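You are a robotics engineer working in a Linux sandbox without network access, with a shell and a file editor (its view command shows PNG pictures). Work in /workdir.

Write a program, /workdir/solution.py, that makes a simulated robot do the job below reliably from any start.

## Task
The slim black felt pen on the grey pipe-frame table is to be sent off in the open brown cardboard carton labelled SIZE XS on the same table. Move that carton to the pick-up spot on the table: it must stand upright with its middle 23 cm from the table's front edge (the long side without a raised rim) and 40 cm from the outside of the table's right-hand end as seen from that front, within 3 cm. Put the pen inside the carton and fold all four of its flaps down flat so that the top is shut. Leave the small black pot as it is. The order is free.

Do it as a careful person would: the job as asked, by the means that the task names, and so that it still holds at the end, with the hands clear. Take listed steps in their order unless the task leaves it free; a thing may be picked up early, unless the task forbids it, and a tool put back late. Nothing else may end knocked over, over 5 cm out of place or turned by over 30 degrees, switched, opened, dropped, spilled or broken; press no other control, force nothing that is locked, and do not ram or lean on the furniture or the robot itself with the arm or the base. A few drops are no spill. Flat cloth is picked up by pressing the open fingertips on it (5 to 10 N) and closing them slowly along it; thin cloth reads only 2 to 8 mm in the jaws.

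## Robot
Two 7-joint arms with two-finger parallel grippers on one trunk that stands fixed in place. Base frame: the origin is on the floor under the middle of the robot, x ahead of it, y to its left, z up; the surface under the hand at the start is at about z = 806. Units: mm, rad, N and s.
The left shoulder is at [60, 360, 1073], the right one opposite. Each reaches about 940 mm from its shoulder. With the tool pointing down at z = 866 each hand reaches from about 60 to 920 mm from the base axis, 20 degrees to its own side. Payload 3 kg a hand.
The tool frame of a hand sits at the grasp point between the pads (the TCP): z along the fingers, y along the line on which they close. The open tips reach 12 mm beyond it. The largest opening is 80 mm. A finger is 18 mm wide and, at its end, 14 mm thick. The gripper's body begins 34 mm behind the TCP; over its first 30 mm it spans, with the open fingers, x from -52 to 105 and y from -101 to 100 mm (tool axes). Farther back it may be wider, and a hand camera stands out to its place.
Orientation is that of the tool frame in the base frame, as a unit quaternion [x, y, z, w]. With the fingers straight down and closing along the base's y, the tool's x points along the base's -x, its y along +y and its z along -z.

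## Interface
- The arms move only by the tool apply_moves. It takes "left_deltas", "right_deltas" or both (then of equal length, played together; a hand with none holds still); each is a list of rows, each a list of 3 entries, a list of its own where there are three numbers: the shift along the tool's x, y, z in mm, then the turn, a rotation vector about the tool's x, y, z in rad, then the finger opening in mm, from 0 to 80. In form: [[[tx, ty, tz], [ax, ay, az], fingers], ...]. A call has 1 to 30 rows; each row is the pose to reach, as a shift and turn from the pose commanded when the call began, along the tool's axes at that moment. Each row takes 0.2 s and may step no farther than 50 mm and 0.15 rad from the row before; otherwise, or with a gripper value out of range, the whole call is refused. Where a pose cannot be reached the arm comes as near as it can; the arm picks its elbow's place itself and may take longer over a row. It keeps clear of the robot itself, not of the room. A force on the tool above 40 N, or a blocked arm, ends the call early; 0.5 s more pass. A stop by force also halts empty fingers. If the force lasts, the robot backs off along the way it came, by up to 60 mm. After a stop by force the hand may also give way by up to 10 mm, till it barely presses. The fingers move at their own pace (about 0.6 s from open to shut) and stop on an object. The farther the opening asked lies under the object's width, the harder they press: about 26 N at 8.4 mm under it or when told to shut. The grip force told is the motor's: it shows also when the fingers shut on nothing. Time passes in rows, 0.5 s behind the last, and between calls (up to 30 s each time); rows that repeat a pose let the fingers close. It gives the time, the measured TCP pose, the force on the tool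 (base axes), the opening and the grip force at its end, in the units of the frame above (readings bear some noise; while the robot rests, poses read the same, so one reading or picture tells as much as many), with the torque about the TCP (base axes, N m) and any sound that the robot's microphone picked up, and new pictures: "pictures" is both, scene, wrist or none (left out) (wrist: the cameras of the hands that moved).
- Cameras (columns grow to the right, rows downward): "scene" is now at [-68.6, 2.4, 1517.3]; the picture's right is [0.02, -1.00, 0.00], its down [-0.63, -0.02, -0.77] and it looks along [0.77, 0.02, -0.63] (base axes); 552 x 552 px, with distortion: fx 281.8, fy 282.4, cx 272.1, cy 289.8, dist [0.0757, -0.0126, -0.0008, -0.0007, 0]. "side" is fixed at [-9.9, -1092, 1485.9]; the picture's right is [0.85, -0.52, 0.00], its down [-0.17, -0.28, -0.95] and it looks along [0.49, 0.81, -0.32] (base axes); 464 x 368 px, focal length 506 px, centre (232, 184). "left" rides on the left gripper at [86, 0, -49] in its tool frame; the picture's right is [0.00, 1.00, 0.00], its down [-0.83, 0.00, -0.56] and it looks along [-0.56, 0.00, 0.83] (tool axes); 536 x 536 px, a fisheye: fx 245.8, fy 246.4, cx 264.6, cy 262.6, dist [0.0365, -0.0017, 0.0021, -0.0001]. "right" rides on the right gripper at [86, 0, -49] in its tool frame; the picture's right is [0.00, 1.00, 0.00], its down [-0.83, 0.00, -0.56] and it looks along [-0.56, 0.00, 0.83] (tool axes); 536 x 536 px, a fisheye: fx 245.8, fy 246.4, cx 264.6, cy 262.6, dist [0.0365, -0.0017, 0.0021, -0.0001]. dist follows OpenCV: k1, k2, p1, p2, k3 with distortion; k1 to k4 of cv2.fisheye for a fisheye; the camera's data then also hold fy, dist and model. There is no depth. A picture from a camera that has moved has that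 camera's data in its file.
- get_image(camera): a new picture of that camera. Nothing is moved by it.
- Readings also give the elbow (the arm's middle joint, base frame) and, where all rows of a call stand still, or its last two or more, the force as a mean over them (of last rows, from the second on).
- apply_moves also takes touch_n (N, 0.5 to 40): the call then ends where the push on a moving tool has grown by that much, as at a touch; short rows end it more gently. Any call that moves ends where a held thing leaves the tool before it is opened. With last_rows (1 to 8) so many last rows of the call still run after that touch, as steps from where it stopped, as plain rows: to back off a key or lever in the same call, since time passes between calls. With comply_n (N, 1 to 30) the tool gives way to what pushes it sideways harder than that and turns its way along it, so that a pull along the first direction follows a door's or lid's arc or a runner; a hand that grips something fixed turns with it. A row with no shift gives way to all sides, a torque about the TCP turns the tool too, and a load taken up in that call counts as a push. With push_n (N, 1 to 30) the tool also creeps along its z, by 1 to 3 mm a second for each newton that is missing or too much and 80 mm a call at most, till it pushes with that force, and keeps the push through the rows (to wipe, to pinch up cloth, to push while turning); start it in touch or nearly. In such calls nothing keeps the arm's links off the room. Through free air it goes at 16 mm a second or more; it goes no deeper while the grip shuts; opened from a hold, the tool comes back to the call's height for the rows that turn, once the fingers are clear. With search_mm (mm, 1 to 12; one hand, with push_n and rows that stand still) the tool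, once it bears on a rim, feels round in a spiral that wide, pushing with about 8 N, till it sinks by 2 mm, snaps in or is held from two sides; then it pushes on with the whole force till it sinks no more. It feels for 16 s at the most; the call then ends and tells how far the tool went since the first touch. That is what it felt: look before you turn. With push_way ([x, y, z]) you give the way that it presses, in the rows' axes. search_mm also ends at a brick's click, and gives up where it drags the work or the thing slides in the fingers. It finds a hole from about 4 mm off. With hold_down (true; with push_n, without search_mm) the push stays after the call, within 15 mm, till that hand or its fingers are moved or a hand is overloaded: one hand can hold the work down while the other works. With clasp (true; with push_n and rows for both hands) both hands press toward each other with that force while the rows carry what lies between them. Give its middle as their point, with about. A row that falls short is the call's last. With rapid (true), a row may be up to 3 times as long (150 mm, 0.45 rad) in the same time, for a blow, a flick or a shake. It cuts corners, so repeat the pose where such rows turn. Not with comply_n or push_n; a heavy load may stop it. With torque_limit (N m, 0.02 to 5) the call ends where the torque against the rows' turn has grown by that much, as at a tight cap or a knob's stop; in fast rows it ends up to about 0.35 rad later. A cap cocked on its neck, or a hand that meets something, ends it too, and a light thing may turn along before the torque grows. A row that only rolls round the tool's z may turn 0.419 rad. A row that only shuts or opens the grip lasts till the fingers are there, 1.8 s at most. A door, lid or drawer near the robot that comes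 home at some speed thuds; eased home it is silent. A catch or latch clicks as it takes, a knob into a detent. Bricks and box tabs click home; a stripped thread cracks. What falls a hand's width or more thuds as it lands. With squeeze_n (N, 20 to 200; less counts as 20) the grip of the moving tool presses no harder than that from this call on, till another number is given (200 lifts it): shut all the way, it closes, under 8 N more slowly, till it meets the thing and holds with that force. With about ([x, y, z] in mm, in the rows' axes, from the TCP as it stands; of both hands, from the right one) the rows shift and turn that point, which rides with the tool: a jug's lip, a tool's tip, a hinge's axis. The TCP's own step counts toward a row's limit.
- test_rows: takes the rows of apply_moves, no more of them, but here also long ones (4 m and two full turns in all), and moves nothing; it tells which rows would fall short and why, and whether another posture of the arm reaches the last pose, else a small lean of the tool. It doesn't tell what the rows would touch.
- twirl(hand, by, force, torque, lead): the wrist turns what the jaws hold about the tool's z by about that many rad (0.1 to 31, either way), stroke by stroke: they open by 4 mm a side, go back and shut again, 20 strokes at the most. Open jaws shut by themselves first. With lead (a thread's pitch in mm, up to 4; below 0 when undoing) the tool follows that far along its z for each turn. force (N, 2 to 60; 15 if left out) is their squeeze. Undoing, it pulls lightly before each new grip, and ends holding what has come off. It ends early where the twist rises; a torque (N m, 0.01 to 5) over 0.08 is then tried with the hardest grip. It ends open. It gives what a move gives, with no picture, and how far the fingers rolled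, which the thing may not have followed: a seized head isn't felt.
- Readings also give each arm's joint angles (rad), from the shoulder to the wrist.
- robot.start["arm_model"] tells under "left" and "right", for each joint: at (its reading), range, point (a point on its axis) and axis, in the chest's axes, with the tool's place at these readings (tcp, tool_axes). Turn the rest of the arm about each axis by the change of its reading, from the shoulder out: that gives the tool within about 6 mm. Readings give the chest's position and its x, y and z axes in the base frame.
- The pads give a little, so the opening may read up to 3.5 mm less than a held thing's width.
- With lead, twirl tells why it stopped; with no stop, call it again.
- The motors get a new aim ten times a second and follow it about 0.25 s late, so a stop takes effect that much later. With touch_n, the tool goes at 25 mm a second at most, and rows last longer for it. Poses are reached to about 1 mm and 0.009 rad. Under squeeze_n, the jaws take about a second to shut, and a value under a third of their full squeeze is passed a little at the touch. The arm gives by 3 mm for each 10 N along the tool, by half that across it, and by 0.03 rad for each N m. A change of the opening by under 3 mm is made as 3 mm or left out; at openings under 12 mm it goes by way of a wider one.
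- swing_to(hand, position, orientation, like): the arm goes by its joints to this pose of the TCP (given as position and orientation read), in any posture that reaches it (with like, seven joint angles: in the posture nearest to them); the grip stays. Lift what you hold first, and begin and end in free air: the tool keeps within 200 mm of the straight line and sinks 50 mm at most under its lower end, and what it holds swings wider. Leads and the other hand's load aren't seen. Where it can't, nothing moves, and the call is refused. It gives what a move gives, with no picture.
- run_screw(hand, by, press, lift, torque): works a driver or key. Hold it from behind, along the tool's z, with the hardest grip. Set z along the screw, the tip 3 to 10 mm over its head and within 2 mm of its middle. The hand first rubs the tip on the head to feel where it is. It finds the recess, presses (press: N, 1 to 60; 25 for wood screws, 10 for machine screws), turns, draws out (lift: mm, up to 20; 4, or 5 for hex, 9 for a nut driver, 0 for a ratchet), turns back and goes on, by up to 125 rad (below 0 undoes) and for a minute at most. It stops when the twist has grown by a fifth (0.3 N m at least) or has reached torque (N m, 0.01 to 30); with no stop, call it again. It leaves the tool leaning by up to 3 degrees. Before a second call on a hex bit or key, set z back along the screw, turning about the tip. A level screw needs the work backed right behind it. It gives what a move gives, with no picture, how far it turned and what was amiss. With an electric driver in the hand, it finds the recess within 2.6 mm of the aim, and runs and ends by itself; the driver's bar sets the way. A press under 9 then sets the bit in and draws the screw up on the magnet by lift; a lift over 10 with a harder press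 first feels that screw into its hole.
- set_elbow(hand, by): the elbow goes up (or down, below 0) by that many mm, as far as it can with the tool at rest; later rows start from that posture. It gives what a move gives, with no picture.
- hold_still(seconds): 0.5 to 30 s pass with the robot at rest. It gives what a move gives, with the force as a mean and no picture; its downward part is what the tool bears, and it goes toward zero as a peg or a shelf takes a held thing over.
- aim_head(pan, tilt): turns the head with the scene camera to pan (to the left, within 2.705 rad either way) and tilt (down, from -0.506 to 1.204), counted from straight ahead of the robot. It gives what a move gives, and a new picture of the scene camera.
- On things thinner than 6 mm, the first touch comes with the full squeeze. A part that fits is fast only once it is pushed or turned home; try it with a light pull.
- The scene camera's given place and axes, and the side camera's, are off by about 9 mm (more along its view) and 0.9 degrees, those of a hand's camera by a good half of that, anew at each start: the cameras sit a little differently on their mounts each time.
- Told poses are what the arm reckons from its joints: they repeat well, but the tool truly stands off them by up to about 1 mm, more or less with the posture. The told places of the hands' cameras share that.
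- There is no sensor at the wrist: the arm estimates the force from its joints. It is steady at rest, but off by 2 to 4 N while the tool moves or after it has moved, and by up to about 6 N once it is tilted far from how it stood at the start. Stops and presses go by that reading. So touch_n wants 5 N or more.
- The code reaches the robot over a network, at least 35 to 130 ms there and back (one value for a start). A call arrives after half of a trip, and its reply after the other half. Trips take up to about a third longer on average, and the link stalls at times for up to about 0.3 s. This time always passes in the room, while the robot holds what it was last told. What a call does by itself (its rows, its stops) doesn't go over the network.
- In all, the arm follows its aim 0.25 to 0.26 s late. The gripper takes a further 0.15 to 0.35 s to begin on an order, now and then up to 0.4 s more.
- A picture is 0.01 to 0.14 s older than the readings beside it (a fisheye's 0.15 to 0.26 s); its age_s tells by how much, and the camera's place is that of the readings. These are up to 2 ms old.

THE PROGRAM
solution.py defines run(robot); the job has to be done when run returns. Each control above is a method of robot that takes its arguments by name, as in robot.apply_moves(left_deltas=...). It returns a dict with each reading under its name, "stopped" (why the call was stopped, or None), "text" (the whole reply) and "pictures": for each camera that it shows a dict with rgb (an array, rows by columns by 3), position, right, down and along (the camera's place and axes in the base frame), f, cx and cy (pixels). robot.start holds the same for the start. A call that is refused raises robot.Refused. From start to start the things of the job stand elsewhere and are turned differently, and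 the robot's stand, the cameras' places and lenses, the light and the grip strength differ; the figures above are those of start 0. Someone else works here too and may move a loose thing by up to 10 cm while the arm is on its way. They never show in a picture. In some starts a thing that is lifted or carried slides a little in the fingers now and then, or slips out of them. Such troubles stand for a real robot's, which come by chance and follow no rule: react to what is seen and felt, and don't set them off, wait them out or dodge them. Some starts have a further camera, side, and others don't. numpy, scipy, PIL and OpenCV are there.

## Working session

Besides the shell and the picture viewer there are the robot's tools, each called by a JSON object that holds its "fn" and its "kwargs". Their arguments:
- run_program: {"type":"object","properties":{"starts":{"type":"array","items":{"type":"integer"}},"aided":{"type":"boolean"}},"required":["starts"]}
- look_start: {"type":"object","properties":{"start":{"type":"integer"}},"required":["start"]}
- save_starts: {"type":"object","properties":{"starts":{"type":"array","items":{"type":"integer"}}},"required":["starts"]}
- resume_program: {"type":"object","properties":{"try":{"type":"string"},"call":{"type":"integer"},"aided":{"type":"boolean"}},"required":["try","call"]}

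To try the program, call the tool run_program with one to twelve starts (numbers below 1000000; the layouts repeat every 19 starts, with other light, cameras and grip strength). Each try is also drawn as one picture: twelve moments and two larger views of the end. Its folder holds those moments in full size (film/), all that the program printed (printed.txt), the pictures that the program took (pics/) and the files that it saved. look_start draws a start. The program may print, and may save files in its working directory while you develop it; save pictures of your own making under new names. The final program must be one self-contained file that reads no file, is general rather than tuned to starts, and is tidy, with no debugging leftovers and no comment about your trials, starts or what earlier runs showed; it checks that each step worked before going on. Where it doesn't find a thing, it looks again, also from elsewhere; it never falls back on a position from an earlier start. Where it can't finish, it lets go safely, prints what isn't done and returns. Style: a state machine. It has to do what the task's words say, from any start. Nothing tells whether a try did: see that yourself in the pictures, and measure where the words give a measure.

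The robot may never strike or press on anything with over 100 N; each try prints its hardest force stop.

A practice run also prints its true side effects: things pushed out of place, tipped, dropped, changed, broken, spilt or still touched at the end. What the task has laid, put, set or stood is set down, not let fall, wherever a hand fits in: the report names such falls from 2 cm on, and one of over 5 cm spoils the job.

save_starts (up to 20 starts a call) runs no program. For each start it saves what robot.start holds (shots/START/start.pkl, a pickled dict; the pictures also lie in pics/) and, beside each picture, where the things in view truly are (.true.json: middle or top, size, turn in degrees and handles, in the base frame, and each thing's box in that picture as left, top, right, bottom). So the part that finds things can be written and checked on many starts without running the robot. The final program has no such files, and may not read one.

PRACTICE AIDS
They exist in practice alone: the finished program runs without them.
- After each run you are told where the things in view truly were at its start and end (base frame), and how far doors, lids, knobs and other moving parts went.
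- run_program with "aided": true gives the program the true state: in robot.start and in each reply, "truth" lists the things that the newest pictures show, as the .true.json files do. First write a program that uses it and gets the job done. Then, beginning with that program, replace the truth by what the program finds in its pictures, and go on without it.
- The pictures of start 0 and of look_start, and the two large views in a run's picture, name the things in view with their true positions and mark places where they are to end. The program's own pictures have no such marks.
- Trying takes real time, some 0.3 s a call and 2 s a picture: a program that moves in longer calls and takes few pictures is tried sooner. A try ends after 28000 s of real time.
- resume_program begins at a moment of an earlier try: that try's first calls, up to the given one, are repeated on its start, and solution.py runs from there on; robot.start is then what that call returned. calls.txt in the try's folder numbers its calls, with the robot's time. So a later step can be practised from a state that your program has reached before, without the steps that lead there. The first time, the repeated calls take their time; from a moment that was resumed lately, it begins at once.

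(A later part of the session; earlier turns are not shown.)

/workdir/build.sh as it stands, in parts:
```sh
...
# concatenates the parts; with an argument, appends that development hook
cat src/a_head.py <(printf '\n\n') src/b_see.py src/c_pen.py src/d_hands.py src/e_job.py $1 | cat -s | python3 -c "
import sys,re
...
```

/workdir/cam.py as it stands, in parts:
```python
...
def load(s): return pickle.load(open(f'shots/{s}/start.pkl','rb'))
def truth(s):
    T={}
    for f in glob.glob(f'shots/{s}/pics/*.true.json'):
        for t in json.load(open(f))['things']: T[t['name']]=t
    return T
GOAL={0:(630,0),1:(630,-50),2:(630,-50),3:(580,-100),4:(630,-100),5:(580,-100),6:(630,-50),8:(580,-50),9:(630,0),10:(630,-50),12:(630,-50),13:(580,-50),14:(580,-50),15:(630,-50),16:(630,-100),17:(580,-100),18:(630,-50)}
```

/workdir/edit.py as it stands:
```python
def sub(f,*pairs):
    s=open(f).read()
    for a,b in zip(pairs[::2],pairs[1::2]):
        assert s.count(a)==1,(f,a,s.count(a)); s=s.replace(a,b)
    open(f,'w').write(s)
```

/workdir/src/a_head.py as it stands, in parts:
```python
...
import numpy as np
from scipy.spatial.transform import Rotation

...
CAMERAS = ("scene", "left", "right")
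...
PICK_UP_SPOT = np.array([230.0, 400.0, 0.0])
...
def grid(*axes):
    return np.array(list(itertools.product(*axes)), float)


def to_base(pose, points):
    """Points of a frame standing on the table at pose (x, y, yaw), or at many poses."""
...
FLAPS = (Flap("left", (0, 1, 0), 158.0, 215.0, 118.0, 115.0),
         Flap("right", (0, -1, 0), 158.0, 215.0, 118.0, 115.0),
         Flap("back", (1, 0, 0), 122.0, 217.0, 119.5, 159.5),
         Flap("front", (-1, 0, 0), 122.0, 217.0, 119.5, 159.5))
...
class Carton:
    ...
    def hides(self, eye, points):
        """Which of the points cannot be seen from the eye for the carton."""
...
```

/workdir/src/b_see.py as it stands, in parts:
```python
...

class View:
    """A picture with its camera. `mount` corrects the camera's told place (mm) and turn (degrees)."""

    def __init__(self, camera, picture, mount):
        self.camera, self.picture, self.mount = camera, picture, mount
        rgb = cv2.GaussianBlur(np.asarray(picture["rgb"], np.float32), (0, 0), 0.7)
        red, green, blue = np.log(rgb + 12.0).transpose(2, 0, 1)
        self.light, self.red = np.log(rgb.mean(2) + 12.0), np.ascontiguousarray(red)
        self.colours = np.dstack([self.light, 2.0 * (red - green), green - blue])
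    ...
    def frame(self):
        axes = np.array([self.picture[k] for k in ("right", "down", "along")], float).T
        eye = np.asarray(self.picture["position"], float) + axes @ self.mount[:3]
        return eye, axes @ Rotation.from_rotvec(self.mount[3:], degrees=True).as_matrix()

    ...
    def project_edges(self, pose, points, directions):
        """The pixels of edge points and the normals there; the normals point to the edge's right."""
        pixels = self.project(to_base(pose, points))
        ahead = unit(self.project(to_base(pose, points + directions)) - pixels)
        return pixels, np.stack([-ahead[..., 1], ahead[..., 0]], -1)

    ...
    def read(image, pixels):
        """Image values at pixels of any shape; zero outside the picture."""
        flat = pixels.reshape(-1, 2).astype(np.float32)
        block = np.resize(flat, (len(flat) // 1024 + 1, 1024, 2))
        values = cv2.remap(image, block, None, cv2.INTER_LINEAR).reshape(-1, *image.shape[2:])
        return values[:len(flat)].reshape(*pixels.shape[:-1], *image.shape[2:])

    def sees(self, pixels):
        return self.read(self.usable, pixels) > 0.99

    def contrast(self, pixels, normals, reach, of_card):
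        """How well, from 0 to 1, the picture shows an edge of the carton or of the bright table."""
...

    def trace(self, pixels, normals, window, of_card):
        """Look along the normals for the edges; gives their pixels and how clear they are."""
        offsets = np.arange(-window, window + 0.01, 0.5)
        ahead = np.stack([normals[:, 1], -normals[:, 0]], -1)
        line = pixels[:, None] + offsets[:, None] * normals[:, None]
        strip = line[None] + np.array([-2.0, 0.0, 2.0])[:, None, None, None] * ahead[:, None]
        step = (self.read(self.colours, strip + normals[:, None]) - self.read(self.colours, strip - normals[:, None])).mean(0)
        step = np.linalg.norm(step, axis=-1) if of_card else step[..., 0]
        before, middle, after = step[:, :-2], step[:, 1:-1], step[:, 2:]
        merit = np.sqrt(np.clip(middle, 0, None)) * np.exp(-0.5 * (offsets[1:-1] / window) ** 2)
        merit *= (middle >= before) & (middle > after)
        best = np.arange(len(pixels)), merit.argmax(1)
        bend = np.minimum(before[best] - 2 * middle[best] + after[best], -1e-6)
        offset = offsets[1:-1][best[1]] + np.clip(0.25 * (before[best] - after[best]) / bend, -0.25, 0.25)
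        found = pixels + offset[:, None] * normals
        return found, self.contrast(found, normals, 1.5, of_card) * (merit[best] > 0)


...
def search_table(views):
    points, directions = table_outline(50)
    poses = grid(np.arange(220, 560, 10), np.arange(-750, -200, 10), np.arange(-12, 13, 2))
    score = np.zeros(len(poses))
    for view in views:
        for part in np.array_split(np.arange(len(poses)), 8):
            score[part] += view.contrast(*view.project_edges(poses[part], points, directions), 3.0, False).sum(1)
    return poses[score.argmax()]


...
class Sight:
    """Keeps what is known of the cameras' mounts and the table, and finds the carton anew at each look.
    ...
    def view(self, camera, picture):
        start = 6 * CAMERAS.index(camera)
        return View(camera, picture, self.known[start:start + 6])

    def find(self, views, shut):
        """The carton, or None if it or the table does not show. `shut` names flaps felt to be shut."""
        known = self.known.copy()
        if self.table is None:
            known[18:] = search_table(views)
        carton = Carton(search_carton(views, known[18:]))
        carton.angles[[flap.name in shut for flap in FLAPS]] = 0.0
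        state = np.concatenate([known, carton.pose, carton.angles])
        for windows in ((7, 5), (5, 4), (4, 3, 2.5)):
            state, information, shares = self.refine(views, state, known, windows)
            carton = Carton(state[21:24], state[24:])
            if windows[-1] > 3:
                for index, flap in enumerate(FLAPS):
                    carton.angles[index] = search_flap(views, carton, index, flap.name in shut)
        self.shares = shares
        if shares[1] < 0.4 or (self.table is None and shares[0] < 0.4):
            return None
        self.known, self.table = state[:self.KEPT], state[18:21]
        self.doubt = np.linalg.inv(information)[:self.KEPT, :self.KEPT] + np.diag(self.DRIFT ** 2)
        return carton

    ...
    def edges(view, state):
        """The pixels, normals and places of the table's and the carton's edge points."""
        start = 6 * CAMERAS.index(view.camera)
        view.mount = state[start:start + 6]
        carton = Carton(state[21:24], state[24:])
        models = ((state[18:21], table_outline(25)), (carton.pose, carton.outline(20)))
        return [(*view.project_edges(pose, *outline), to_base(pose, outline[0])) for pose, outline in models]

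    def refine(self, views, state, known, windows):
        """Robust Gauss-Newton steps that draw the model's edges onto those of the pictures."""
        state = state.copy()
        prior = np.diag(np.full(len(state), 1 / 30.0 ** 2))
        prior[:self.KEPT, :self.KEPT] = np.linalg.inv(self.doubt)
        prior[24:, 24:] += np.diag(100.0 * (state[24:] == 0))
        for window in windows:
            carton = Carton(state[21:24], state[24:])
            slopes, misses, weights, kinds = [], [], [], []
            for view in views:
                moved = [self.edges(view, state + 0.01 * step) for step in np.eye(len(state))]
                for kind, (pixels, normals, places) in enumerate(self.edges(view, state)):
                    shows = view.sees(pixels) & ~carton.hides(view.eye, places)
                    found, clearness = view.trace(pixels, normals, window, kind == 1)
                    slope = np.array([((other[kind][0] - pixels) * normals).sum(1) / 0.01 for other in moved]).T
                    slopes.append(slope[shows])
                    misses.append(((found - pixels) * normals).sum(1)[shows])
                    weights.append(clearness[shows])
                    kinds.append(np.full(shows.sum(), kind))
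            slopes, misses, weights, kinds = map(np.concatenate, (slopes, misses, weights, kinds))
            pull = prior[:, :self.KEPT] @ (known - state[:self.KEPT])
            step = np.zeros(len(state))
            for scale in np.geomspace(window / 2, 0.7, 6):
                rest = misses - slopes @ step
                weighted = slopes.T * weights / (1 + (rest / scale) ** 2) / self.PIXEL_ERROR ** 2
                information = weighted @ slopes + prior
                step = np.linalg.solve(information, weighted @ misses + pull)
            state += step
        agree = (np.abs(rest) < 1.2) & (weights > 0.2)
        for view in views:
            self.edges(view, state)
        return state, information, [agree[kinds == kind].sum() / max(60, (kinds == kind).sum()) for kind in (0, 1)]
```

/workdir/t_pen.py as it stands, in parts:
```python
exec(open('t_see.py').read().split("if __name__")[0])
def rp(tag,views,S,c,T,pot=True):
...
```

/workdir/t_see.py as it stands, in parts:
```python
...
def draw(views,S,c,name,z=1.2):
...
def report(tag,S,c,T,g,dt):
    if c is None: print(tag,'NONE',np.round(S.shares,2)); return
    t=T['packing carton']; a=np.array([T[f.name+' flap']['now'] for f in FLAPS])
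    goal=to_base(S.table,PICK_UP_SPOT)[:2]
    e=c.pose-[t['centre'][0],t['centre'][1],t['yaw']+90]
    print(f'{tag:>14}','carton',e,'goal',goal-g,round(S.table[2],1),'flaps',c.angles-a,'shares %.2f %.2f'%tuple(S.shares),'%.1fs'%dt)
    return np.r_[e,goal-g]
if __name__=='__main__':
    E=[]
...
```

```bash
cd /workdir && cat > t_replay.py <<'EOF'
exec(open('t_see.py').read().split("if __name__")[0])
import json
def pic(f):
    d=json.load(open(f[:-4]+'.json')); d['rgb']=np.array(Image.open(f).convert('RGB')); return d
def triples(run):
    fs=sorted(glob.glob(run+'/pics/*.png')); out=[]
    for a,b,c in zip(fs,fs[1:],fs[2:]):
        n=[int(os.path.basename(x)[:3]) for x in (a,b,c)]
        if a.endswith('scene.png') and b.endswith('left.png') and c.endswith('right.png') and n[1]==n[0]+1 and n[2]==n[0]+2:
            out.append(dict(zip(CAMERAS,(a,b,c))))
    return out
def startno(run): return int(run.rstrip('/').split('start')[1])
if __name__=='__main__':
    for run in sys.argv[1:]:
        s=startno(run); S=Sight(); g=np.array(cam.GOAL[s%19])
        tr=triples(run)[0]
        views=[S.view(k,pic(tr[k])) for k in CAMERAS]
        t0=time.time(); first=search_table(views); c=S.find(views,())
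        print(run,'true',g-[230,400],'search',first,'fit',S.table,np.round(S.shares,2),'mounts',S.known[:18],'%.1f'%(time.time()-t0))
        if c: draw(views,S,c,f'v/rep{s}.png',1.2)
EOF
python3 t_replay.py runs/013_start{49,52,53} runs/013_start{43,46,47,48,51,54,55,56,57} runs/012_start*
```

```text
runs/013_start49 true [ 350 -450] search [ 380. -450.    2.] fit [ 358.4 -437.8    0.6] [0.6 0.7] mounts [  0.1  -2.1  -1.3  -0.3  -0.3  -0.1   0.1   3.3 -15.8  -0.3   0.1  -0.1  -0.1  -3.4  13.2   0.1  -0.    0.1] 2.0
runs/013_start52 true [ 350 -450] search [ 380. -460.    2.] fit [ 372.3 -453.4    1.2] [0.5 0.7] mounts [  4.4  -2.5 -21.6   0.6   0.3  -0.5   3.3   1.1  -2.   -0.3   0.1  -0.2  -1.8   0.1   0.7  -0.1  -0.2   0.3] 1.8
runs/013_start53 true [ 400 -450] search [ 380. -520.   -2.] fit None [0.2 0.6] mounts [0. 0. 0. 0. 0. 0. 0. 0. 0. 0. 0. 0. 0. 0. 0. 0. 0. 0.] 1.8
runs/013_start43 true [ 350 -500] search [ 350. -500.    0.] fit [ 349.3 -500.9   -0.3] [0.8 0.7] mounts [-1.  -1.6 -8.9  0.4 -0.1 -0.8  0.   2.1 -2.8 -0.3 -0.2 -0.4 -0.4 -0.3 -9.4  0.1 -0.3  0.1] 1.8
runs/013_start46 true [ 350 -450] search [ 350. -460.    0.] fit [ 348.5 -451.    -0.2] [0.8 0.8] mounts [ -2.8  -6.5 -10.5   0.3  -0.1   0.1   4.8   0.3   3.5  -0.2   0.1  -0.   -5.7  -0.6  -8.4   0.3  -0.2  -0.2] 1.8
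runs/013_start47 true [ 400 -400] search [ 400. -400.    0.] fit [ 403.  -402.3    0.1] [0.7 0.8] mounts [-1.2 -2.1 -0.2 -0.3  0.5  0.2  3.7  0.8 -5.4 -0.1 -0.2 -0.3 -4.1 -0.4 -1.1  0.   0.1 -0.2] 1.8
runs/013_start48 true [ 400 -450] search [ 400. -460.    0.] fit [ 397.1 -454.8   -0.5] [0.7 0.8] mounts [-0.  -0.8 -5.5 -0.   0.8 -0.6  3.8  0.8 -2.9 -0.4  0.3  0.1 -3.8 -0.4  1.9  0.1  0.1  0.1] 1.8
runs/013_start51 true [ 350 -450] search [ 350. -450.    0.] fit [ 344.4 -446.6   -0.3] [0.8 0.7] mounts [ -3.7  -3.6 -10.    0.1  -0.   -0.3   2.2  -1.6  -5.4  -0.1   0.1   0.1  -3.5   1.8   1.5   0.1  -0.4  -0.1] 1.8
runs/013_start54 true [ 400 -500] search [ 400. -500.    0.] fit [ 402.8 -502.8    0.1] [0.7 0.7] mounts [ 5.  -3.2  7.9 -0.2  0.2  0.1  0.2 -1.  -4.3 -0.1 -0.3 -0.1  1.6 -0.   1.8 -0.   0.1  0.2] 1.8
runs/013_start55 true [ 350 -500] search [ 350. -500.    0.] fit [ 344.8 -504.    -0.1] [0.8 0.7] mounts [  3.2  -3.6  -1.9   0.7  -0.4   0.3  -0.1   2.   -6.6  -0.2  -0.6  -0.3   1.2  -0.1 -12.4  -0.2  -0.1  -0.2] 1.8
runs/013_start56 true [ 400 -450] search [ 370. -450.   -2.] fit [ 397.9 -451.9   -0. ] [0.6 0.8] mounts [-4.2 -3.1 -8.2 -0.1 -0.5  0.4 -0.6 -0.1 -9.2 -0.  -0.2  0.1 -0.8  0.8  3.2 -0.4 -0.1 -0.2] 1.7
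runs/013_start57 true [ 400 -400] search [ 400. -370.    0.] fit [ 404.9 -403.     0.4] [0.6 0.8] mounts [ 3.  -4.9  9.1 -0.5  0.8 -0.5  5.6 -1.7 -0.7  0.1  0.3  0.1 -4.6 -0.4  0.5 -0.1 -0.3  0. ] 1.8
runs/012_start38 true [ 400 -400] search [ 400. -400.    0.] fit [ 400.9 -404.7    0.1] [0.6 0.8] mounts [ 1.3 -1.9 -9.6  0.3  0.6 -0.1 -0.3 -0.7  5.9 -0.1 -0.  -0.1  0.8 -0.4  3.6  0.  -0.1 -0.1] 1.7
runs/012_start39 true [ 400 -450] search [ 380. -440.   -2.] fit [ 401.3 -452.9    0.1] [0.7 0.8] mounts [-5.8  0.7 -4.   0.4 -0.5  0.7 -2.4 -1.4 -8.7  0.2 -0.3 -0.4  0.4  4.  -8.  -0.5  0.   0.3] 1.7
runs/012_start40 true [ 400 -450] search [ 400. -450.    0.] fit [ 395.8 -451.2   -0.3] [0.8 0.7] mounts [ 0.2  1.1 12.   0.1  0.4 -0.5 -0.3  3.  -4.9 -0.  -0.3 -0.3  0.4 -2.4 -5.7  0.   0.2 -0.1] 1.6
runs/012_start41 true [ 350 -500] search [ 340. -500.    0.] fit [ 348.6 -504.9    0.2] [0.9 0.8] mounts [ 1.8 -4.8 -9.8  0.7 -0.2  0.4  1.2 -2.8  8.5 -0.1 -0.2 -0.3 -0.6  1.6 -4.   0.1 -0.   0.3] 1.7
runs/012_start42 true [ 400 -500] search [ 400. -500.    0.] fit [ 400.3 -503.7    0. ] [0.6 0.8] mounts [  0.5  -0.1 -21.6  -0.1   0.2  -0.4  -0.5   1.3  -0.3  -0.4  -0.3  -0.2   0.6   0.1   1.2  -0.1  -0.1  -0.1] 1.7
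runs/012_start43 true [ 350 -500] search [ 350. -500.    0.] fit [ 349.5 -501.2   -0.3] [0.8 0.7] mounts [-1.  -1.7 -8.8  0.4 -0.1 -0.8  0.   2.1 -2.6 -0.3 -0.2 -0.4 -0.4 -0.3 -9.3  0.1 -0.3  0.1] 1.8
runs/012_start44 true [ 400 -450] search [ 400. -450.    0.] fit [ 396.2 -454.4   -0.2] [0.8 0.8] mounts [ 0.7  0.6 -7.4  0.1  0.4  0.8  3.7 -0.   3.7 -0.2  0.  -0.1 -3.5 -0.1  2.3  0.2 -0.4 -0.5] 1.8
runs/012_start45 true [ 400 -500] search [ 410. -470.    0.] fit [ 412.2 -489.1    0.2] [0.7 0.5] mounts [  4.2   1.1 -13.6  -0.1   0.8  -0.7   1.9  -0.2   0.6  -0.   -0.1   0.1  -0.5   1.8  -1.2   0.1   0.1   0. ] 1.8
```

View /workdir/v/rep52.png

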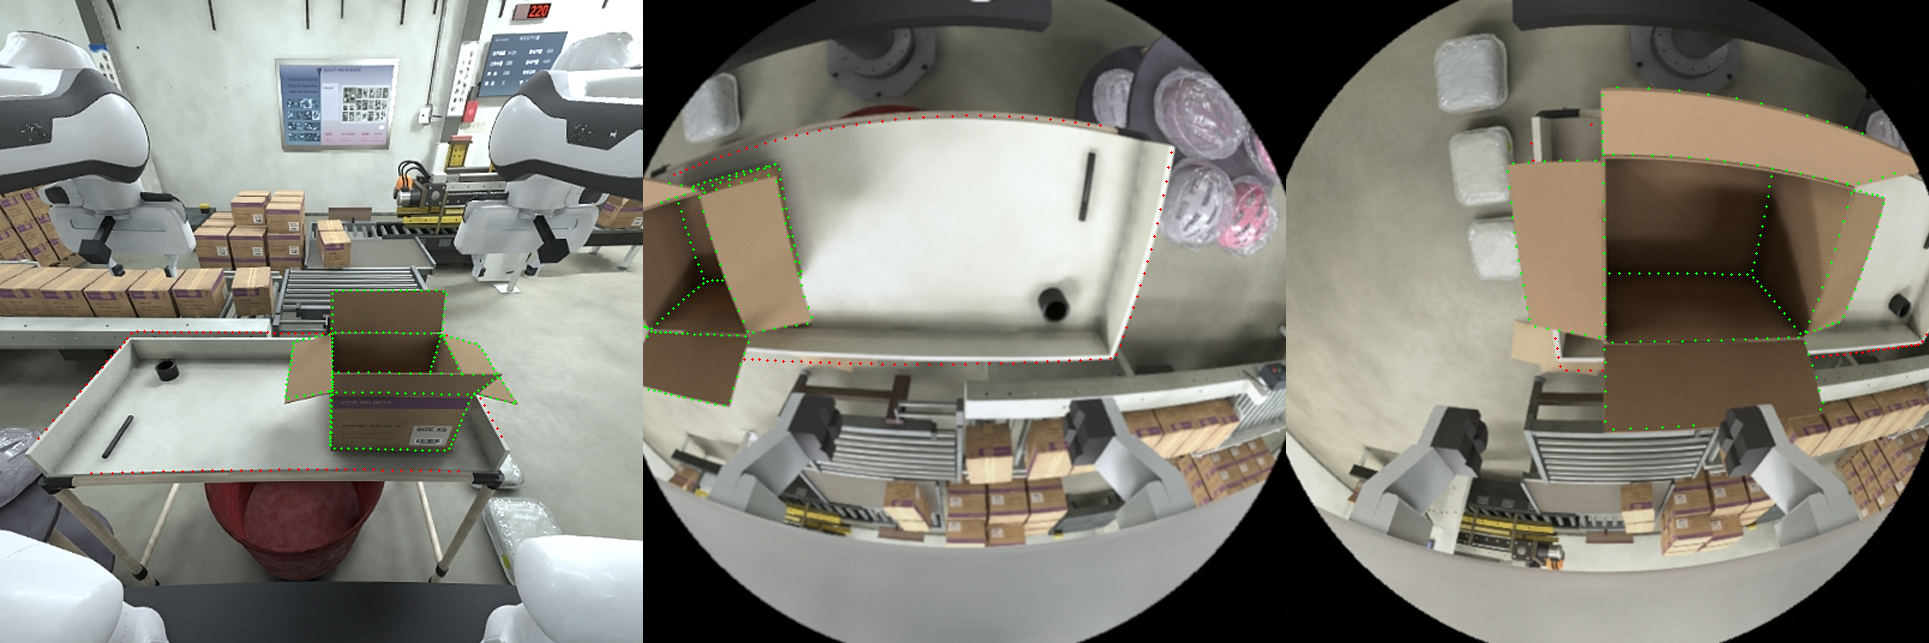

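View /workdir/v/rep45.png

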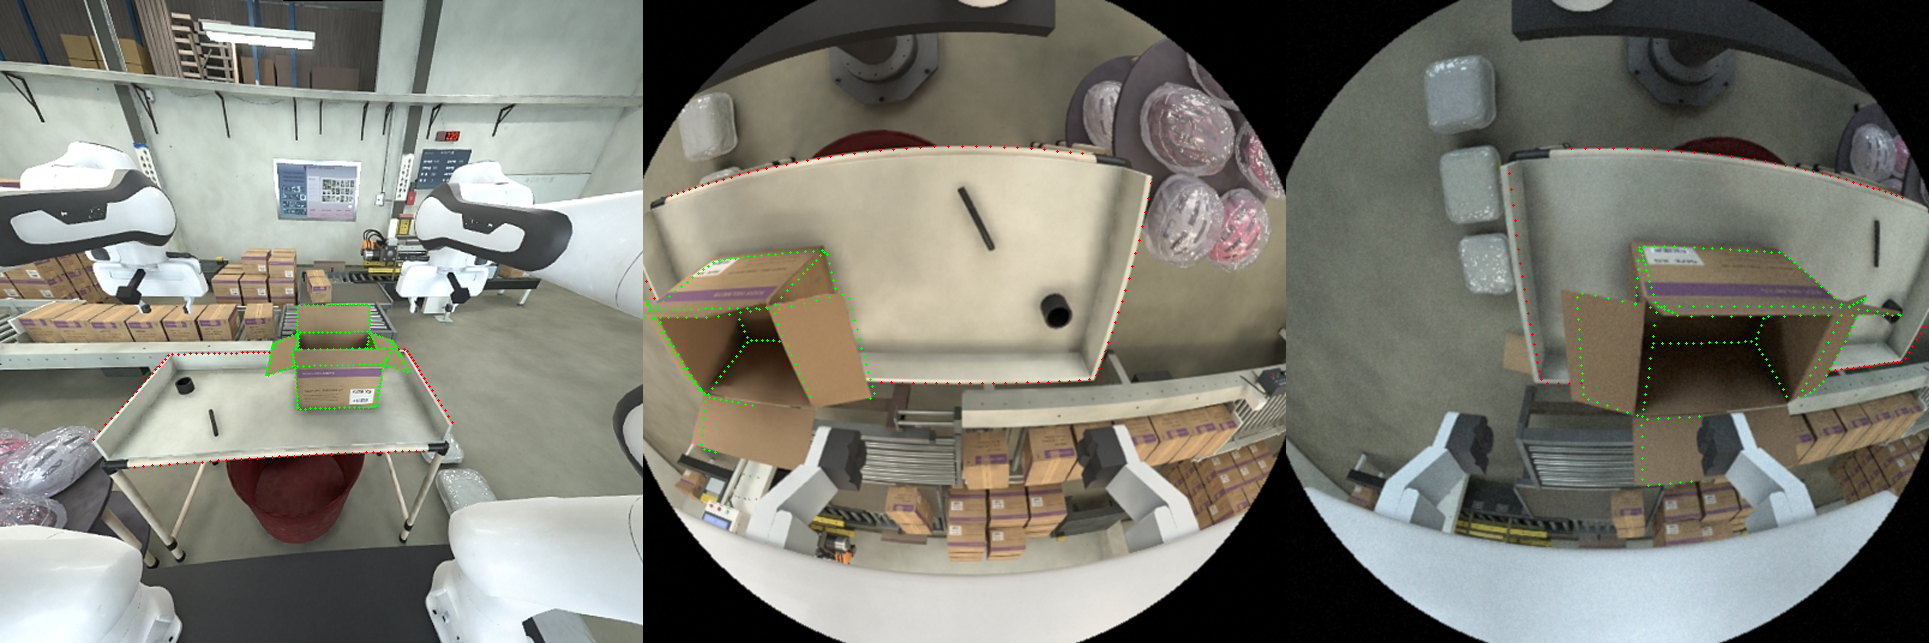

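```bash
cd /workdir && ls runs | tr '\n' ' '; cat > mk_data.py <<'EOF'
exec(open('t_replay.py').read().split("if __name__=='__main__':\n    for run")[0])
from multiprocessing import Pool
def truemount(run):
    s=startno(run); g=np.array(cam.GOAL[s%19]); trs=triples(run)
    S=Sight(); S.known[18:]=[*(g-[230,400]),0]; S.table=S.known[18:].copy()
    S.doubt[18:,18:]=np.diag([1.5,1.5,.1])**2
    P=[{k:pic(t[k]) for k in CAMERAS} for t in trs]
    cs=[]
    for rep in range(2):
        cs=[]
        for p in P:
            views=[S.view(k,p[k]) for k in CAMERAS]; c=S.find(views,()); cs.append(c)
    print(run,len(P),S.table-[*(g-[230,400]),0],np.round(S.shares,2),S.known[:18],flush=True)
    return dict(run=run,start=s,files=trs,mount=S.known[:18].copy(),cartons=[None if c is None else (c.pose,c.angles) for c in cs])
runs=[r for r in sorted(glob.glob('runs/01[0-3]_*')) if len(triples(r))>=2 and r!='runs/012_start43']
cv2.setNumThreads(1)
with Pool(2) as p: D=p.map(truemount,runs,1)
pickle.dump(D,open('data.pkl','wb'))
EOF
OMP_NUM_THREADS=1 OPENBLAS_NUM_THREADS=1 timeout 570 python3 mk_data.py
```

```text
002_start9 003_start5 004_start10 005_start5 006_start5 007_start12 007_start13 008_start0 009_start0 010_start21 010_start24 010_start26 010_start28 010_start31 010_start33 011_start38 011_start50 012_start38 012_start39 012_start40 012_start41 012_start42 012_start43 012_start44 012_start45 013_start43 013_start46 013_start47 013_start48 013_start49 013_start51 013_start52 013_start53 013_start54 013_start55 013_start56 013_start57 runs/010_start24 10 [ 1.6 -0.3 -0. ] [0.8 0.6] [  4.8   6.4  18.1   0.4   1.4   0.4   3.1  -3.8 -11.4  -0.2   0.2  -0.2   0.1   2.9   2.4   0.2  -0.    0.1]
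runs/010_start21 10 [-1.2 -0.2 -0.2] [0.7 0.5] [  4.8   5.5 -12.7  -0.2  -0.3   0.6  -1.7   2.8 -13.   -0.2  -0.7  -0.1  -3.6  -4.2 -10.5   0.2  -0.3  -0.4]
runs/010_start26 10 [ 0.8 -0.  -0.1] [0.8 0.5] [ 8.3 -4.   5.4  0.  -0.3 -0.3  6.6  1.4  1.  -0.2 -0.5 -0.2  1.6 -2.6  2.3  0.2  0.   0.1]
runs/010_start28 10 [ 1.4 -1.1  0. ] [0.7 0.7] [ 15.3   3.6  -5.4  -0.5   0.2   0.1   6.5  -4.3  -0.2  -0.   -0.2   0.1   3.4   2.3 -12.3  -0.5   0.1  -0.3]
runs/010_start31 10 [ 1.6 -0.4 -0.1] [0.8 0.5] [-2.4 -4.8  8.9 -0.2  0.7  0.4  1.6 -2.6  3.5  0.4 -0.   0.5 -0.3 -3.9  3.  -0.   0.2 -0. ]
runs/010_start33 10 [-0.5 -0.  -0. ] [0.8 0.5] [ 6.4  1.5  8.7  0.7 -0.   0.5  8.5  0.8  1.6  0.   0.   0.1  2.6  1.6  0.3 -0.4 -0.  -0.6]
runs/011_start50 13 [ 0.  -0.4 -0. ] [0.8 0.5] [  4.3   0.5 -12.9  -0.3   0.1   0.3   8.4   2.4   9.    0.    0.1   0.2  -0.7  -1.1   1.   -0.1   0.3  -0.2]
runs/012_start38 8 [-0.4 -0.9  0.1] [0.7 0.6] [ -4.1  -3.8 -10.8   0.1   0.7   0.    1.8  -0.8   5.5  -0.1   0.1   0.1   3.2  -2.3   4.8   0.    0.    0.1]
runs/011_start38 25 [-3.9 -1.1 -0.4] [0.6 0.7] [ -4.8  -6.8 -13.1  -0.1   0.8  -0.2   0.8  -0.7   7.3  -0.2  -0.    0.3   3.   -3.1   4.1   0.2  -0.    0.4]
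runs/012_start39 8 [ 1.3 -0.7  0.1] [0.7 0.6] [-9.8  5.  -1.8  0.7 -0.4  1.  -2.  -3.3 -9.7  0.  -0.1 -0.4  4.3 -0.5 -6.5 -0.9  0.1  0.4]
runs/012_start40 8 [-2.2 -0.1  0. ] [0.8 0.5] [-3.3  5.5 10.8  0.4  0.3 -0.7  2.5  0.6 -6.  -0.1 -0.2 -0.5  2.3 -3.8 -5.2 -0.3  0.5 -0.4]
runs/012_start41 8 [ 0.4 -0.4  0.1] [0.8 0.5] [ 2.9 -6.6 -7.3  0.7 -0.4  0.5  6.  -4.  10.9 -0.4 -0.2 -0.3  2.   0.8 -1.2  0.   0.1  0.5]
runs/012_start42 8 [ 0.5 -1.6  0. ] [0.7 0.6] [ -1.8   1.8 -24.   -0.2   0.2  -0.3   1.   -2.3  -0.6  -0.7  -0.2   0.    4.6  -1.6   0.7  -0.2  -0.2  -0.2]
runs/012_start44 9 [ 0.4 -2.3  0.1] [0.8 0.5] [-3.6 -3.6 -5.8 -0.1  0.4  0.7  8.2 -0.6  3.8 -0.4  0.1 -0.3  2.2  1.1  4.6  0.  -0.3 -0.6]
runs/012_start45 10 [ 0.2 -0.3 -0.1] [0.8 0.5] [ 10.8  -0.2 -23.9  -0.4   1.3  -0.6  -1.6  -6.9  -2.5  -0.1  -0.6   0.1   3.1  -3.7  -5.5   0.3   0.1   0.2]
runs/013_start43 9 [-0.4 -0.5 -0.1] [0.9 0.5] [ 0.4 -0.9 -9.9  0.4 -0.2 -1.   2.9  0.1 -3.8 -0.4 -0.3 -0.7  1.5 -0.  -9.4  0.2 -0.3  0. ]
runs/013_start46 8 [-0.1 -0.9 -0.1] [0.8 0.6] [ -3.1 -10.3 -10.1   0.   -0.1   0.1   5.8  -1.5   3.3  -0.4   0.   -0.2  -3.7   2.5  -6.3   0.5  -0.3  -0.2]
runs/013_start47 8 [ 1.2 -1.4 -0.1] [0.7 0.6] [-7.5 -3.   0.9 -0.3  0.9  0.3  5.1 -0.9 -5.  -0.3 -0.4 -0.2 -1.4 -1.4 -1.8  0.  -0.  -0.2]
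runs/013_start48 9 [-1.4 -1.  -0.2] [0.7 0.5] [-2.5  0.2 -6.6 -0.   0.7 -0.8  6.1 -2.9 -4.8 -0.6  0.5 -0.1 -2.6 -1.   4.4  0.   0.5 -0.1]
runs/013_start49 8 [ 0.5 -1.4  0.1] [0.7 0.6] [ 0.4  3.5 10.1  0.1 -0.1 -0.1  0.7  3.  -2.3 -0.7 -0.4 -0.   2.1 -3.2 10.2  0.5 -0.   0.5]
runs/013_start51 8 [-1.2 -1.1 -0.1] [0.8 0.5] [-5.  -2.5 -8.6  0.2  0.1 -0.4 -0.8 -3.9 -5.7 -0.3  0.4 -0.2 -4.   2.3  6.7 -0.3 -0.2 -0.4]
runs/013_start52 10 [-0.1 -0.  -0.1] [0.7 0.6] [  0.9 -10.7  -4.6   0.6   0.9   0.5   7.    2.7   1.3  -0.5   0.1  -0.8   0.3   2.2   8.   -0.2  -0.3   0.3]
runs/013_start53 11 [-0.2  0.4  0. ] [0.6 0.6] [ -6.9  10.9 -15.6   0.4   1.7  -0.7   2.1   3.3   5.5   0.5  -0.1  -0.2  -3.7   5.5   1.3  -0.2   0.2   0.3]
runs/013_start54 8 [ 0.4 -1.2 -0.1] [0.7 0.6] [ 7.8 -2.2  8.7 -0.2  0.1  0.3 -0.7 -1.5 -5.7 -0.2 -0.4  0.1  4.1  1.8  2.4  0.2  0.   0.4]
runs/013_start55 8 [ 0.1 -1.   0. ] [0.8 0.5] [  7.2  -5.7   2.    0.7  -0.8   0.3   5.6   1.6  -5.5  -0.5  -0.6  -0.4   5.6   0.3 -10.3  -0.7   0.1  -0.4]
runs/013_start56 8 [-1.6 -0.9 -0.1] [0.6 0.6] [-5.   0.8 -7.8  0.  -0.4  0.7 -1.9 -0.  -9.9 -0.2 -0.   0.3  0.1 -0.5  4.5 -0.6 -0.1 -0.3]
runs/013_start57 8 [ 0.2 -0.5 -0. ] [0.6 0.7] [ 2.2 -6.   8.4 -0.9  0.8 -0.2  6.7  1.3 -0.4  0.3  0.3  0.4 -1.5  0.2  0.6  0.3 -0.3  0.4]
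```

```bash
cd /workdir && cat > t_first.py <<'EOF'
import sys
exec(open('t_replay.py').read().split("if __name__=='__main__':\n    for run")[0])
from multiprocessing import Pool
D=pickle.load(open('data.pkl','rb'))
D=[d for d in D if d['run']!='runs/011_start38']
SP=np.array([6,6,12,.6,.6,.6]+[3.5,3.5,8,.35,.35,.35]*2)
def perturbed(d,i,err):
    out={}
    for j,k in enumerate(CAMERAS):
        p=pic(d['files'][i][k]); axes=np.array([p[q] for q in ("right","down","along")],float).T
        m=d['mount'][6*j:6*j+6]; e=err[6*j:6*j+6]
        eye=np.array(p['position'])+axes@m[:3]; A=axes@Rotation.from_rotvec(m[3:],degrees=True).as_matrix()
        A=A@Rotation.from_rotvec(-e[3:],degrees=True).as_matrix(); eye=eye-A@e[:3]
        p.update(position=eye,right=A[:,0],down=A[:,1],along=A[:,2]); out[k]=p
    return out
def one(n,show=False):
    rng=np.random.default_rng(n); d=D[n%len(D)]; err=rng.normal(size=18)*SP*1.15
    P=perturbed(d,0,err); S=Sight(); t0=time.time()
    views=[S.view(k,P[k]) for k in CAMERAS]; c=S.find(views,())
    g=np.array(cam.GOAL[d['start']%19]); T=cam.truth(d['start']%19); t=T['packing carton']
    if c is None: return n,d['start'],None,getattr(S,'shares',None),time.time()-t0
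    if show: draw(views,S,c,f'v/first{n}.png',1.1); print(err,'\n',S.known)
    a=np.array([T[f.name+' flap']['now'] for f in FLAPS])
    e=np.r_[to_base(S.table,PICK_UP_SPOT)[:2]-g,c.pose-[t['centre'][0],t['centre'][1],t['yaw']+90],np.abs(c.angles-a).max()]
    return n,d['start'],e,getattr(S,'shares',None),time.time()-t0
if __name__=='__main__':
    cv2.setNumThreads(1)
    if sys.argv[1]=='show':
        for n in sys.argv[2:]: print(one(int(n),True))
        sys.exit()
    with Pool(2) as p: R=p.map(one,range(int(sys.argv[1]),int(sys.argv[2])),2)
    bad=[r for r in R if r[2] is None or np.hypot(*r[2][:2])>11 or np.hypot(*r[2][2:4])>11 or r[2][5]>10]
    for r in bad[:25]: print(r[0],r[1],r[2],np.round(r[3],2).tolist())
    E=np.array([r[2] for r in R if r[2] is not None])
    print('n',len(R),'none',sum(r[2] is None for r in R),'bad',len(bad),'mean',E.mean(0),'std',E.std(0),'max',np.abs(E).max(0),'t %.1f'%np.mean([r[4] for r in R]))
    sh=np.array([r[3] for r in R if not any(r is b for b in bad)]); print('shares of good: min',sh.min(0).round(2).tolist(),'5%',np.percentile(sh,5,axis=0).round(2).tolist())
EOF
export OMP_NUM_THREADS=1 OPENBLAS_NUM_THREADS=1; timeout 570 python3 t_first.py 0 156
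```

```text
1 24 [18.2 10.   2.5  2.6  0.   1.4] [0.55, 0.8]
14 43 [-8.5 -4.8 16.  -3.6 -0.2 20.1] [0.67, 0.47]
18 49 [19.6 14.8  2.1  2.1  0.1  3.1] [0.57, 0.68]
20 52 [26.  11.8  4.9  4.4 -0.3  2.8] [0.54, 0.75]
21 53 [29.8  0.6  2.5  5.5  0.6  3.2] [0.64, 0.59]
25 57 [23.5 12.6  4.3 -1.8 -0.4  4. ] [0.51, 0.74]
26 21 [-0.4 -1.5 -6.8 -3.1 -0.7 10.3] [0.73, 0.48]
33 38 [ 7.7 22.1 -8.1 -3.7  0.1  4.9] [0.51, 0.64]
37 42 [30.  18.2  9.3  6.9 -0.1  2.2] [0.43, 0.67]
44 49 [15.   3.3 -3.9  5.7 -0.1  3.2] [0.52, 0.71]
46 52 [21.   8.9  3.8  1.2 -0.4  1.8] [0.5, 0.8]
47 53 [ 3.5 -3.  19.  -3.9 -0.7  3.1] [0.52, 0.63]
51 57 [-12.7  -0.1 -16.1   0.1  -0.1   3.5] [0.55, 0.71]
53 24 [14.   0.6 -2.6 -3.9 -0.2  1.7] [0.55, 0.8]
55 28 [ 1.6 -7.7  0.4 -6.  -0.  20.6] [0.58, 0.54]
63 42 [10.4 -4.7 11.1 -2.2  0.   2.4] [0.57, 0.76]
70 49 [ 9.6 11.2 -3.9  0.9 -0.   3.2] [0.48, 0.72]
87 40 [-12.7   0.7 -12.1  -0.7  -0.5   3.4] [0.81, 0.74]
96 49 [ 1.1 -0.3  2.2 -0.1  0.3 19.9] [0.53, 0.51]
100 54 [20.6 -5.4 -6.9 -3.1 -0.4  1.4] [0.5, 0.74]
105 24 [10.6 12.4 -3.2 -1.  -0.2  2.2] [0.58, 0.77]
107 28 [ 5.9 -5.2 13.8 -2.8 -0.5 48.5] [0.53, 0.45]
108 31 [ 9.3  6.9 -3.4  9.7 -0.2  6.3] [0.56, 0.69]
113 40 None [0.61, 0.38]
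115 42 [ 1.9  3.6  3.6  5.4 -0.2 21.8] [0.68, 0.62]
n 156 none 2 bad 34 mean [ 2.4 -0.1 -0.9 -0.6 -0.1  4. ] std [ 7.7  5.2  5.3  3.2  0.3 10.3] max [ 30.   22.1  25.7   9.7   0.7 114.2] t 1.6
shares of good: min [0.53, 0.55] 5% [0.58, 0.7]
```

```bash
cd /workdir && cp -r src src_v13 && cat edit.py && python3 - <<'EOF'
from edit import sub
f='src/b_see.py'
sub(f,'''    def trace(self, pixels, normals, window, of_card):''','''    def align(self, pixels, normals, slopes, of_card):
        """Shift an outline as a whole onto the picture's edges. A column of `slopes` is a likely shift."""
        offsets = np.arange(-20, 20.01, 0.5)
        profiles = self.contrast(pixels[:, None] + offsets[:, None] * normals[:, None], normals[:, None], 1.5, of_card)
        ways, sizes, _ = np.linalg.svd(slopes, full_matrices=False)
        random, best = np.random.default_rng(0), np.zeros((1, len(sizes)))
        for spread in (1.3, 0.5, 0.25, 0.12):
            trials = np.concatenate([best] + [start + spread * random.normal(size=(3000 // len(best), len(sizes)))
                                              for start in best])
            shifts = trials * sizes @ ways.T
            meets = profiles[np.arange(len(pixels)), np.searchsorted(offsets[:-1] + 0.25, shifts)].sum(1)
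            order = np.argsort(PEN_W * (trials ** 2).sum(1) - meets)
            best = trials[order[:10]]
        return pixels + shifts[order[0]][:, None] * normals

    def trace(self, pixels, normals, window, of_card):''')
sub(f,'''    poses = grid(np.arange(220, 560, 10), np.arange(-750, -200, 10), np.arange(-12, 13, 2))
    score = np.zeros(len(poses))
    for view in views:
        for part in np.array_split(np.arange(len(poses)), 8):
            score[part] += view.contrast(*view.project_edges(poses[part], points, directions), 3.0, False).sum(1)
    return poses[score.argmax()]''','''    axes = np.arange(220, 560, 10), np.arange(-750, -200, 10), np.arange(-12, 13, 2)
    poses, score = grid(*axes), 0
    for view in views:
        fits = np.concatenate([view.contrast(*view.project_edges(part, points, directions), 2.5, False).sum(1)
                               for part in np.array_split(poses, 8)]).reshape([len(axis) for axis in axes])
        score += 0.3 * fits + maximum_filter(fits, (5, 5, 3) if view.camera == "scene" else (3, 3, 1))
    return poses[score.argmax()]''')
sub(f,'''                    shows = view.sees(pixels) & ~carton.hides(view.eye, places)
                    found, clearness = view.trace(pixels, normals, window, kind == 1)
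                    slope = np.array([((other[kind][0] - pixels) * normals).sum(1) / 0.01 for other in moved]).T
                    slopes.append(slope[shows])
                    misses.append(((found - pixels) * normals).sum(1)[shows])
                    weights.append(clearness[shows])
                    kinds.append(np.full(shows.sum(), kind))
''','''                    shows = view.sees(pixels) & ~carton.hides(view.eye, places)
                    if shows.sum() < 3:
                        continue
                    slope = np.array([((other[kind][0] - pixels) * normals).sum(1) / 0.01 for other in moved]).T[shows]
                    pixels, normals = pixels[shows], normals[shows]
                    guess = view.align(pixels, normals, slope * spread * slack, kind == 1) if slack else pixels
                    found, clearness = view.trace(guess, normals, window, kind == 1)
                    slopes.append(slope)
                    misses.append(((found - pixels) * normals).sum(1))
                    weights.append(clearness)
                    kinds.append(np.full(shows.sum(), kind))
''')
sub(f,'''        for window in windows:
''','''        spread = np.concatenate([self.SPREAD[:18], [6, 6, 0.7, 6, 6, 1.5, 2, 2, 2, 2]])
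        for slack, window in windows:
''')
sub(f,'''for scale in np.geomspace(window / 2, 0.7, 6):''','''for scale in np.geomspace(window / 2 + 8 * slack, 0.7, 8):''')
sub(f,'''for windows in ((7, 5), (5, 4), (4, 3, 2.5)):''','''for windows in (((1, 3), (0, 3)), ((0.5, 3), (0, 3)), ((0, 4), (0, 3), (0, 2.5))):''')
sub(f,'''if windows[-1] > 3:''','''if len(windows) < 3:''')
sub('src/a_head.py','''from scipy.spatial''','''from scipy.ndimage import maximum_filter
from scipy.spatial''')
sub(f,'class View:','PEN_W=0.5\nclass View:')
EOF
export OMP_NUM_THREADS=1 OPENBLAS_NUM_THREADS=1; timeout 570 python3 t_first.py 0 156
```

```text
def sub(f,*pairs):
    s=open(f).read()
    for a,b in zip(pairs[::2],pairs[1::2]):
        assert s.count(a)==1,(f,a,s.count(a)); s=s.replace(a,b)
    open(f,'w').write(s)
1 24 [22.7  4.3  3.5  3.   0.   2. ] [0.52, 0.77]
14 43 [-9.2 -4.5 22.2 -3.4 -0.1 23.7] [0.63, 0.49]
18 49 [19.6 14.9  2.2  2.   0.1  3.1] [0.57, 0.67]
21 53 [30.3 -0.   3.   4.6  0.4  4.1] [0.62, 0.62]
25 57 [24.9 12.6  4.8 -1.3 -0.4  4.5] [0.51, 0.7]
33 38 [20.4  6.1  1.7  1.3  0.1  2.5] [0.53, 0.69]
44 49 [ 8.1  9.5 -4.8  5.9  0.1  4.9] [0.48, 0.69]
46 52 [21.1  8.6  3.8  1.2 -0.4  1.7] [0.5, 0.8]
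51 57 [-11.7  -0.1 -12.6  -0.7  -0.3   3.1] [0.55, 0.72]
53 24 [14.1 -0.2 -2.5 -3.9 -0.2  1.7] [0.55, 0.8]
63 42 [32.7 -3.1 12.7 -1.8 -0.2  2. ] [0.42, 0.68]
70 49 [11.   5.5 -3.5  0.8 -0.   3. ] [0.45, 0.75]
73 53 [21.9 14.2 -4.3  0.6 -0.4  3. ] [0.66, 0.56]
79 24 [19.2  9.1 -0.2  5.6 -0.1  3.9] [0.46, 0.78]
87 40 [-12.7   0.7 -12.1  -0.7  -0.5   3.4] [0.82, 0.74]
96 49 [23.1  0.7  3.1  2.2  0.   2.9] [0.43, 0.71]
99 53 [22.5 -4.4  0.8  2.5  0.3  3.1] [0.63, 0.65]
103 57 [25.4 22.5  4.4  7.  -0.4  3.5] [0.49, 0.72]
105 24 [16.5  9.2 -3.5  0.2 -0.3  5. ] [0.56, 0.73]
107 28 [  2.7  -5.7  -0.1  -2.7  -0.  126.2] [0.49, 0.51]
113 40 None [0.61, 0.39]
125 53 [ 4.9  4.5 -4.7  4.1 -0.2 29.4] [0.72, 0.45]
129 57 [13.6 -1.2  0.4  3.6  0.2  2.6] [0.5, 0.71]
151 53 [15.8 -3.6 -4.4 -0.7  0.6  3.2] [0.63, 0.65]
152 54 [29.4 -0.8  0.8 -0.4 -0.4  2.3] [0.48, 0.81]
n 156 none 1 bad 26 mean [ 2.6 -0.2 -1.1 -0.6 -0.1  3.5] std [ 8.2  4.9  4.5  3.1  0.3 10.4] max [ 32.7  22.5  22.2   7.7   0.7 126.2] t 1.9
shares of good: min [0.53, 0.57] 5% [0.6, 0.7]
```

```bash
cd /workdir && python3 t_first.py show 21 25 18 | cut -c1-250; python3 - <<'EOF'
from PIL import Image
import numpy as np
ims=[Image.open(f'/workdir/v/first{n}.png') for n in (21,25,18)]
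out=np.vstack([np.array(i)[100:500] for i in ims]); Image.fromarray(out).save('/workdir/v/tmp.png')
EOF
```

```text
[  2.5  10.4 -24.7   1.2  -0.   -0.6  -3.2  -4.4  -2.1   0.3   0.2   0.3  -6.8  -6.3  14.3   0.4   0.9   0.5] 
 [  -1.5   -2.3  -25.     0.6   -0.    -1.1   -0.5    0.     6.1    0.     0.2    0.    -0.    -0.5    8.3   -0.3    0.1    0.3  433.3 -451.7    0.4]
(21, 53, array([30.3, -0. ,  3. ,  4.6,  0.4,  4.1]), [np.float64(0.6224066390041494), np.float64(0.6161790017211703)], 2.511784315109253)
[ 2.4 -0.  -7.3 -1.6  0.   0.6  4.2 -2.2 20.5  0.8 -0.1 -0.1  3.9 -1.   2.1  0.5  0.5 -0.2] 
 [   5.5    2.1  -18.2   -1.1   -0.2    0.     2.2    0.3   15.8   -0.     0.3    0.3   -0.3    0.    -3.7   -0.1    0.2    0.2  425.  -387.5    0. ]
(25, 57, array([24.9, 12.6,  4.8, -1.3, -0.4,  4.5]), [np.float64(0.5122950819672131), np.float64(0.699288256227758)], 2.349348783493042)
[-3.  -7.8  9.3 -0.8  1.4  0.6 -1.4  2.3 14.8  1.1 -0.4  0.4  2.1 -1.1 10.   0.2  0.4 -0.2] 
 [   4.9   -0.7   -6.2   -0.5    0.6   -0.2   -1.    -0.8    6.     0.2    0.2    0.4    2.7   -0.2    3.4   -0.1    0.3    0.   374.8 -438.1    0.7]
(18, 49, array([19.6, 14.9,  2.2,  2. ,  0.1,  3.1]), [np.float64(0.5738396624472574), np.float64(0.6728499156829679)], 2.2652716636657715)
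```

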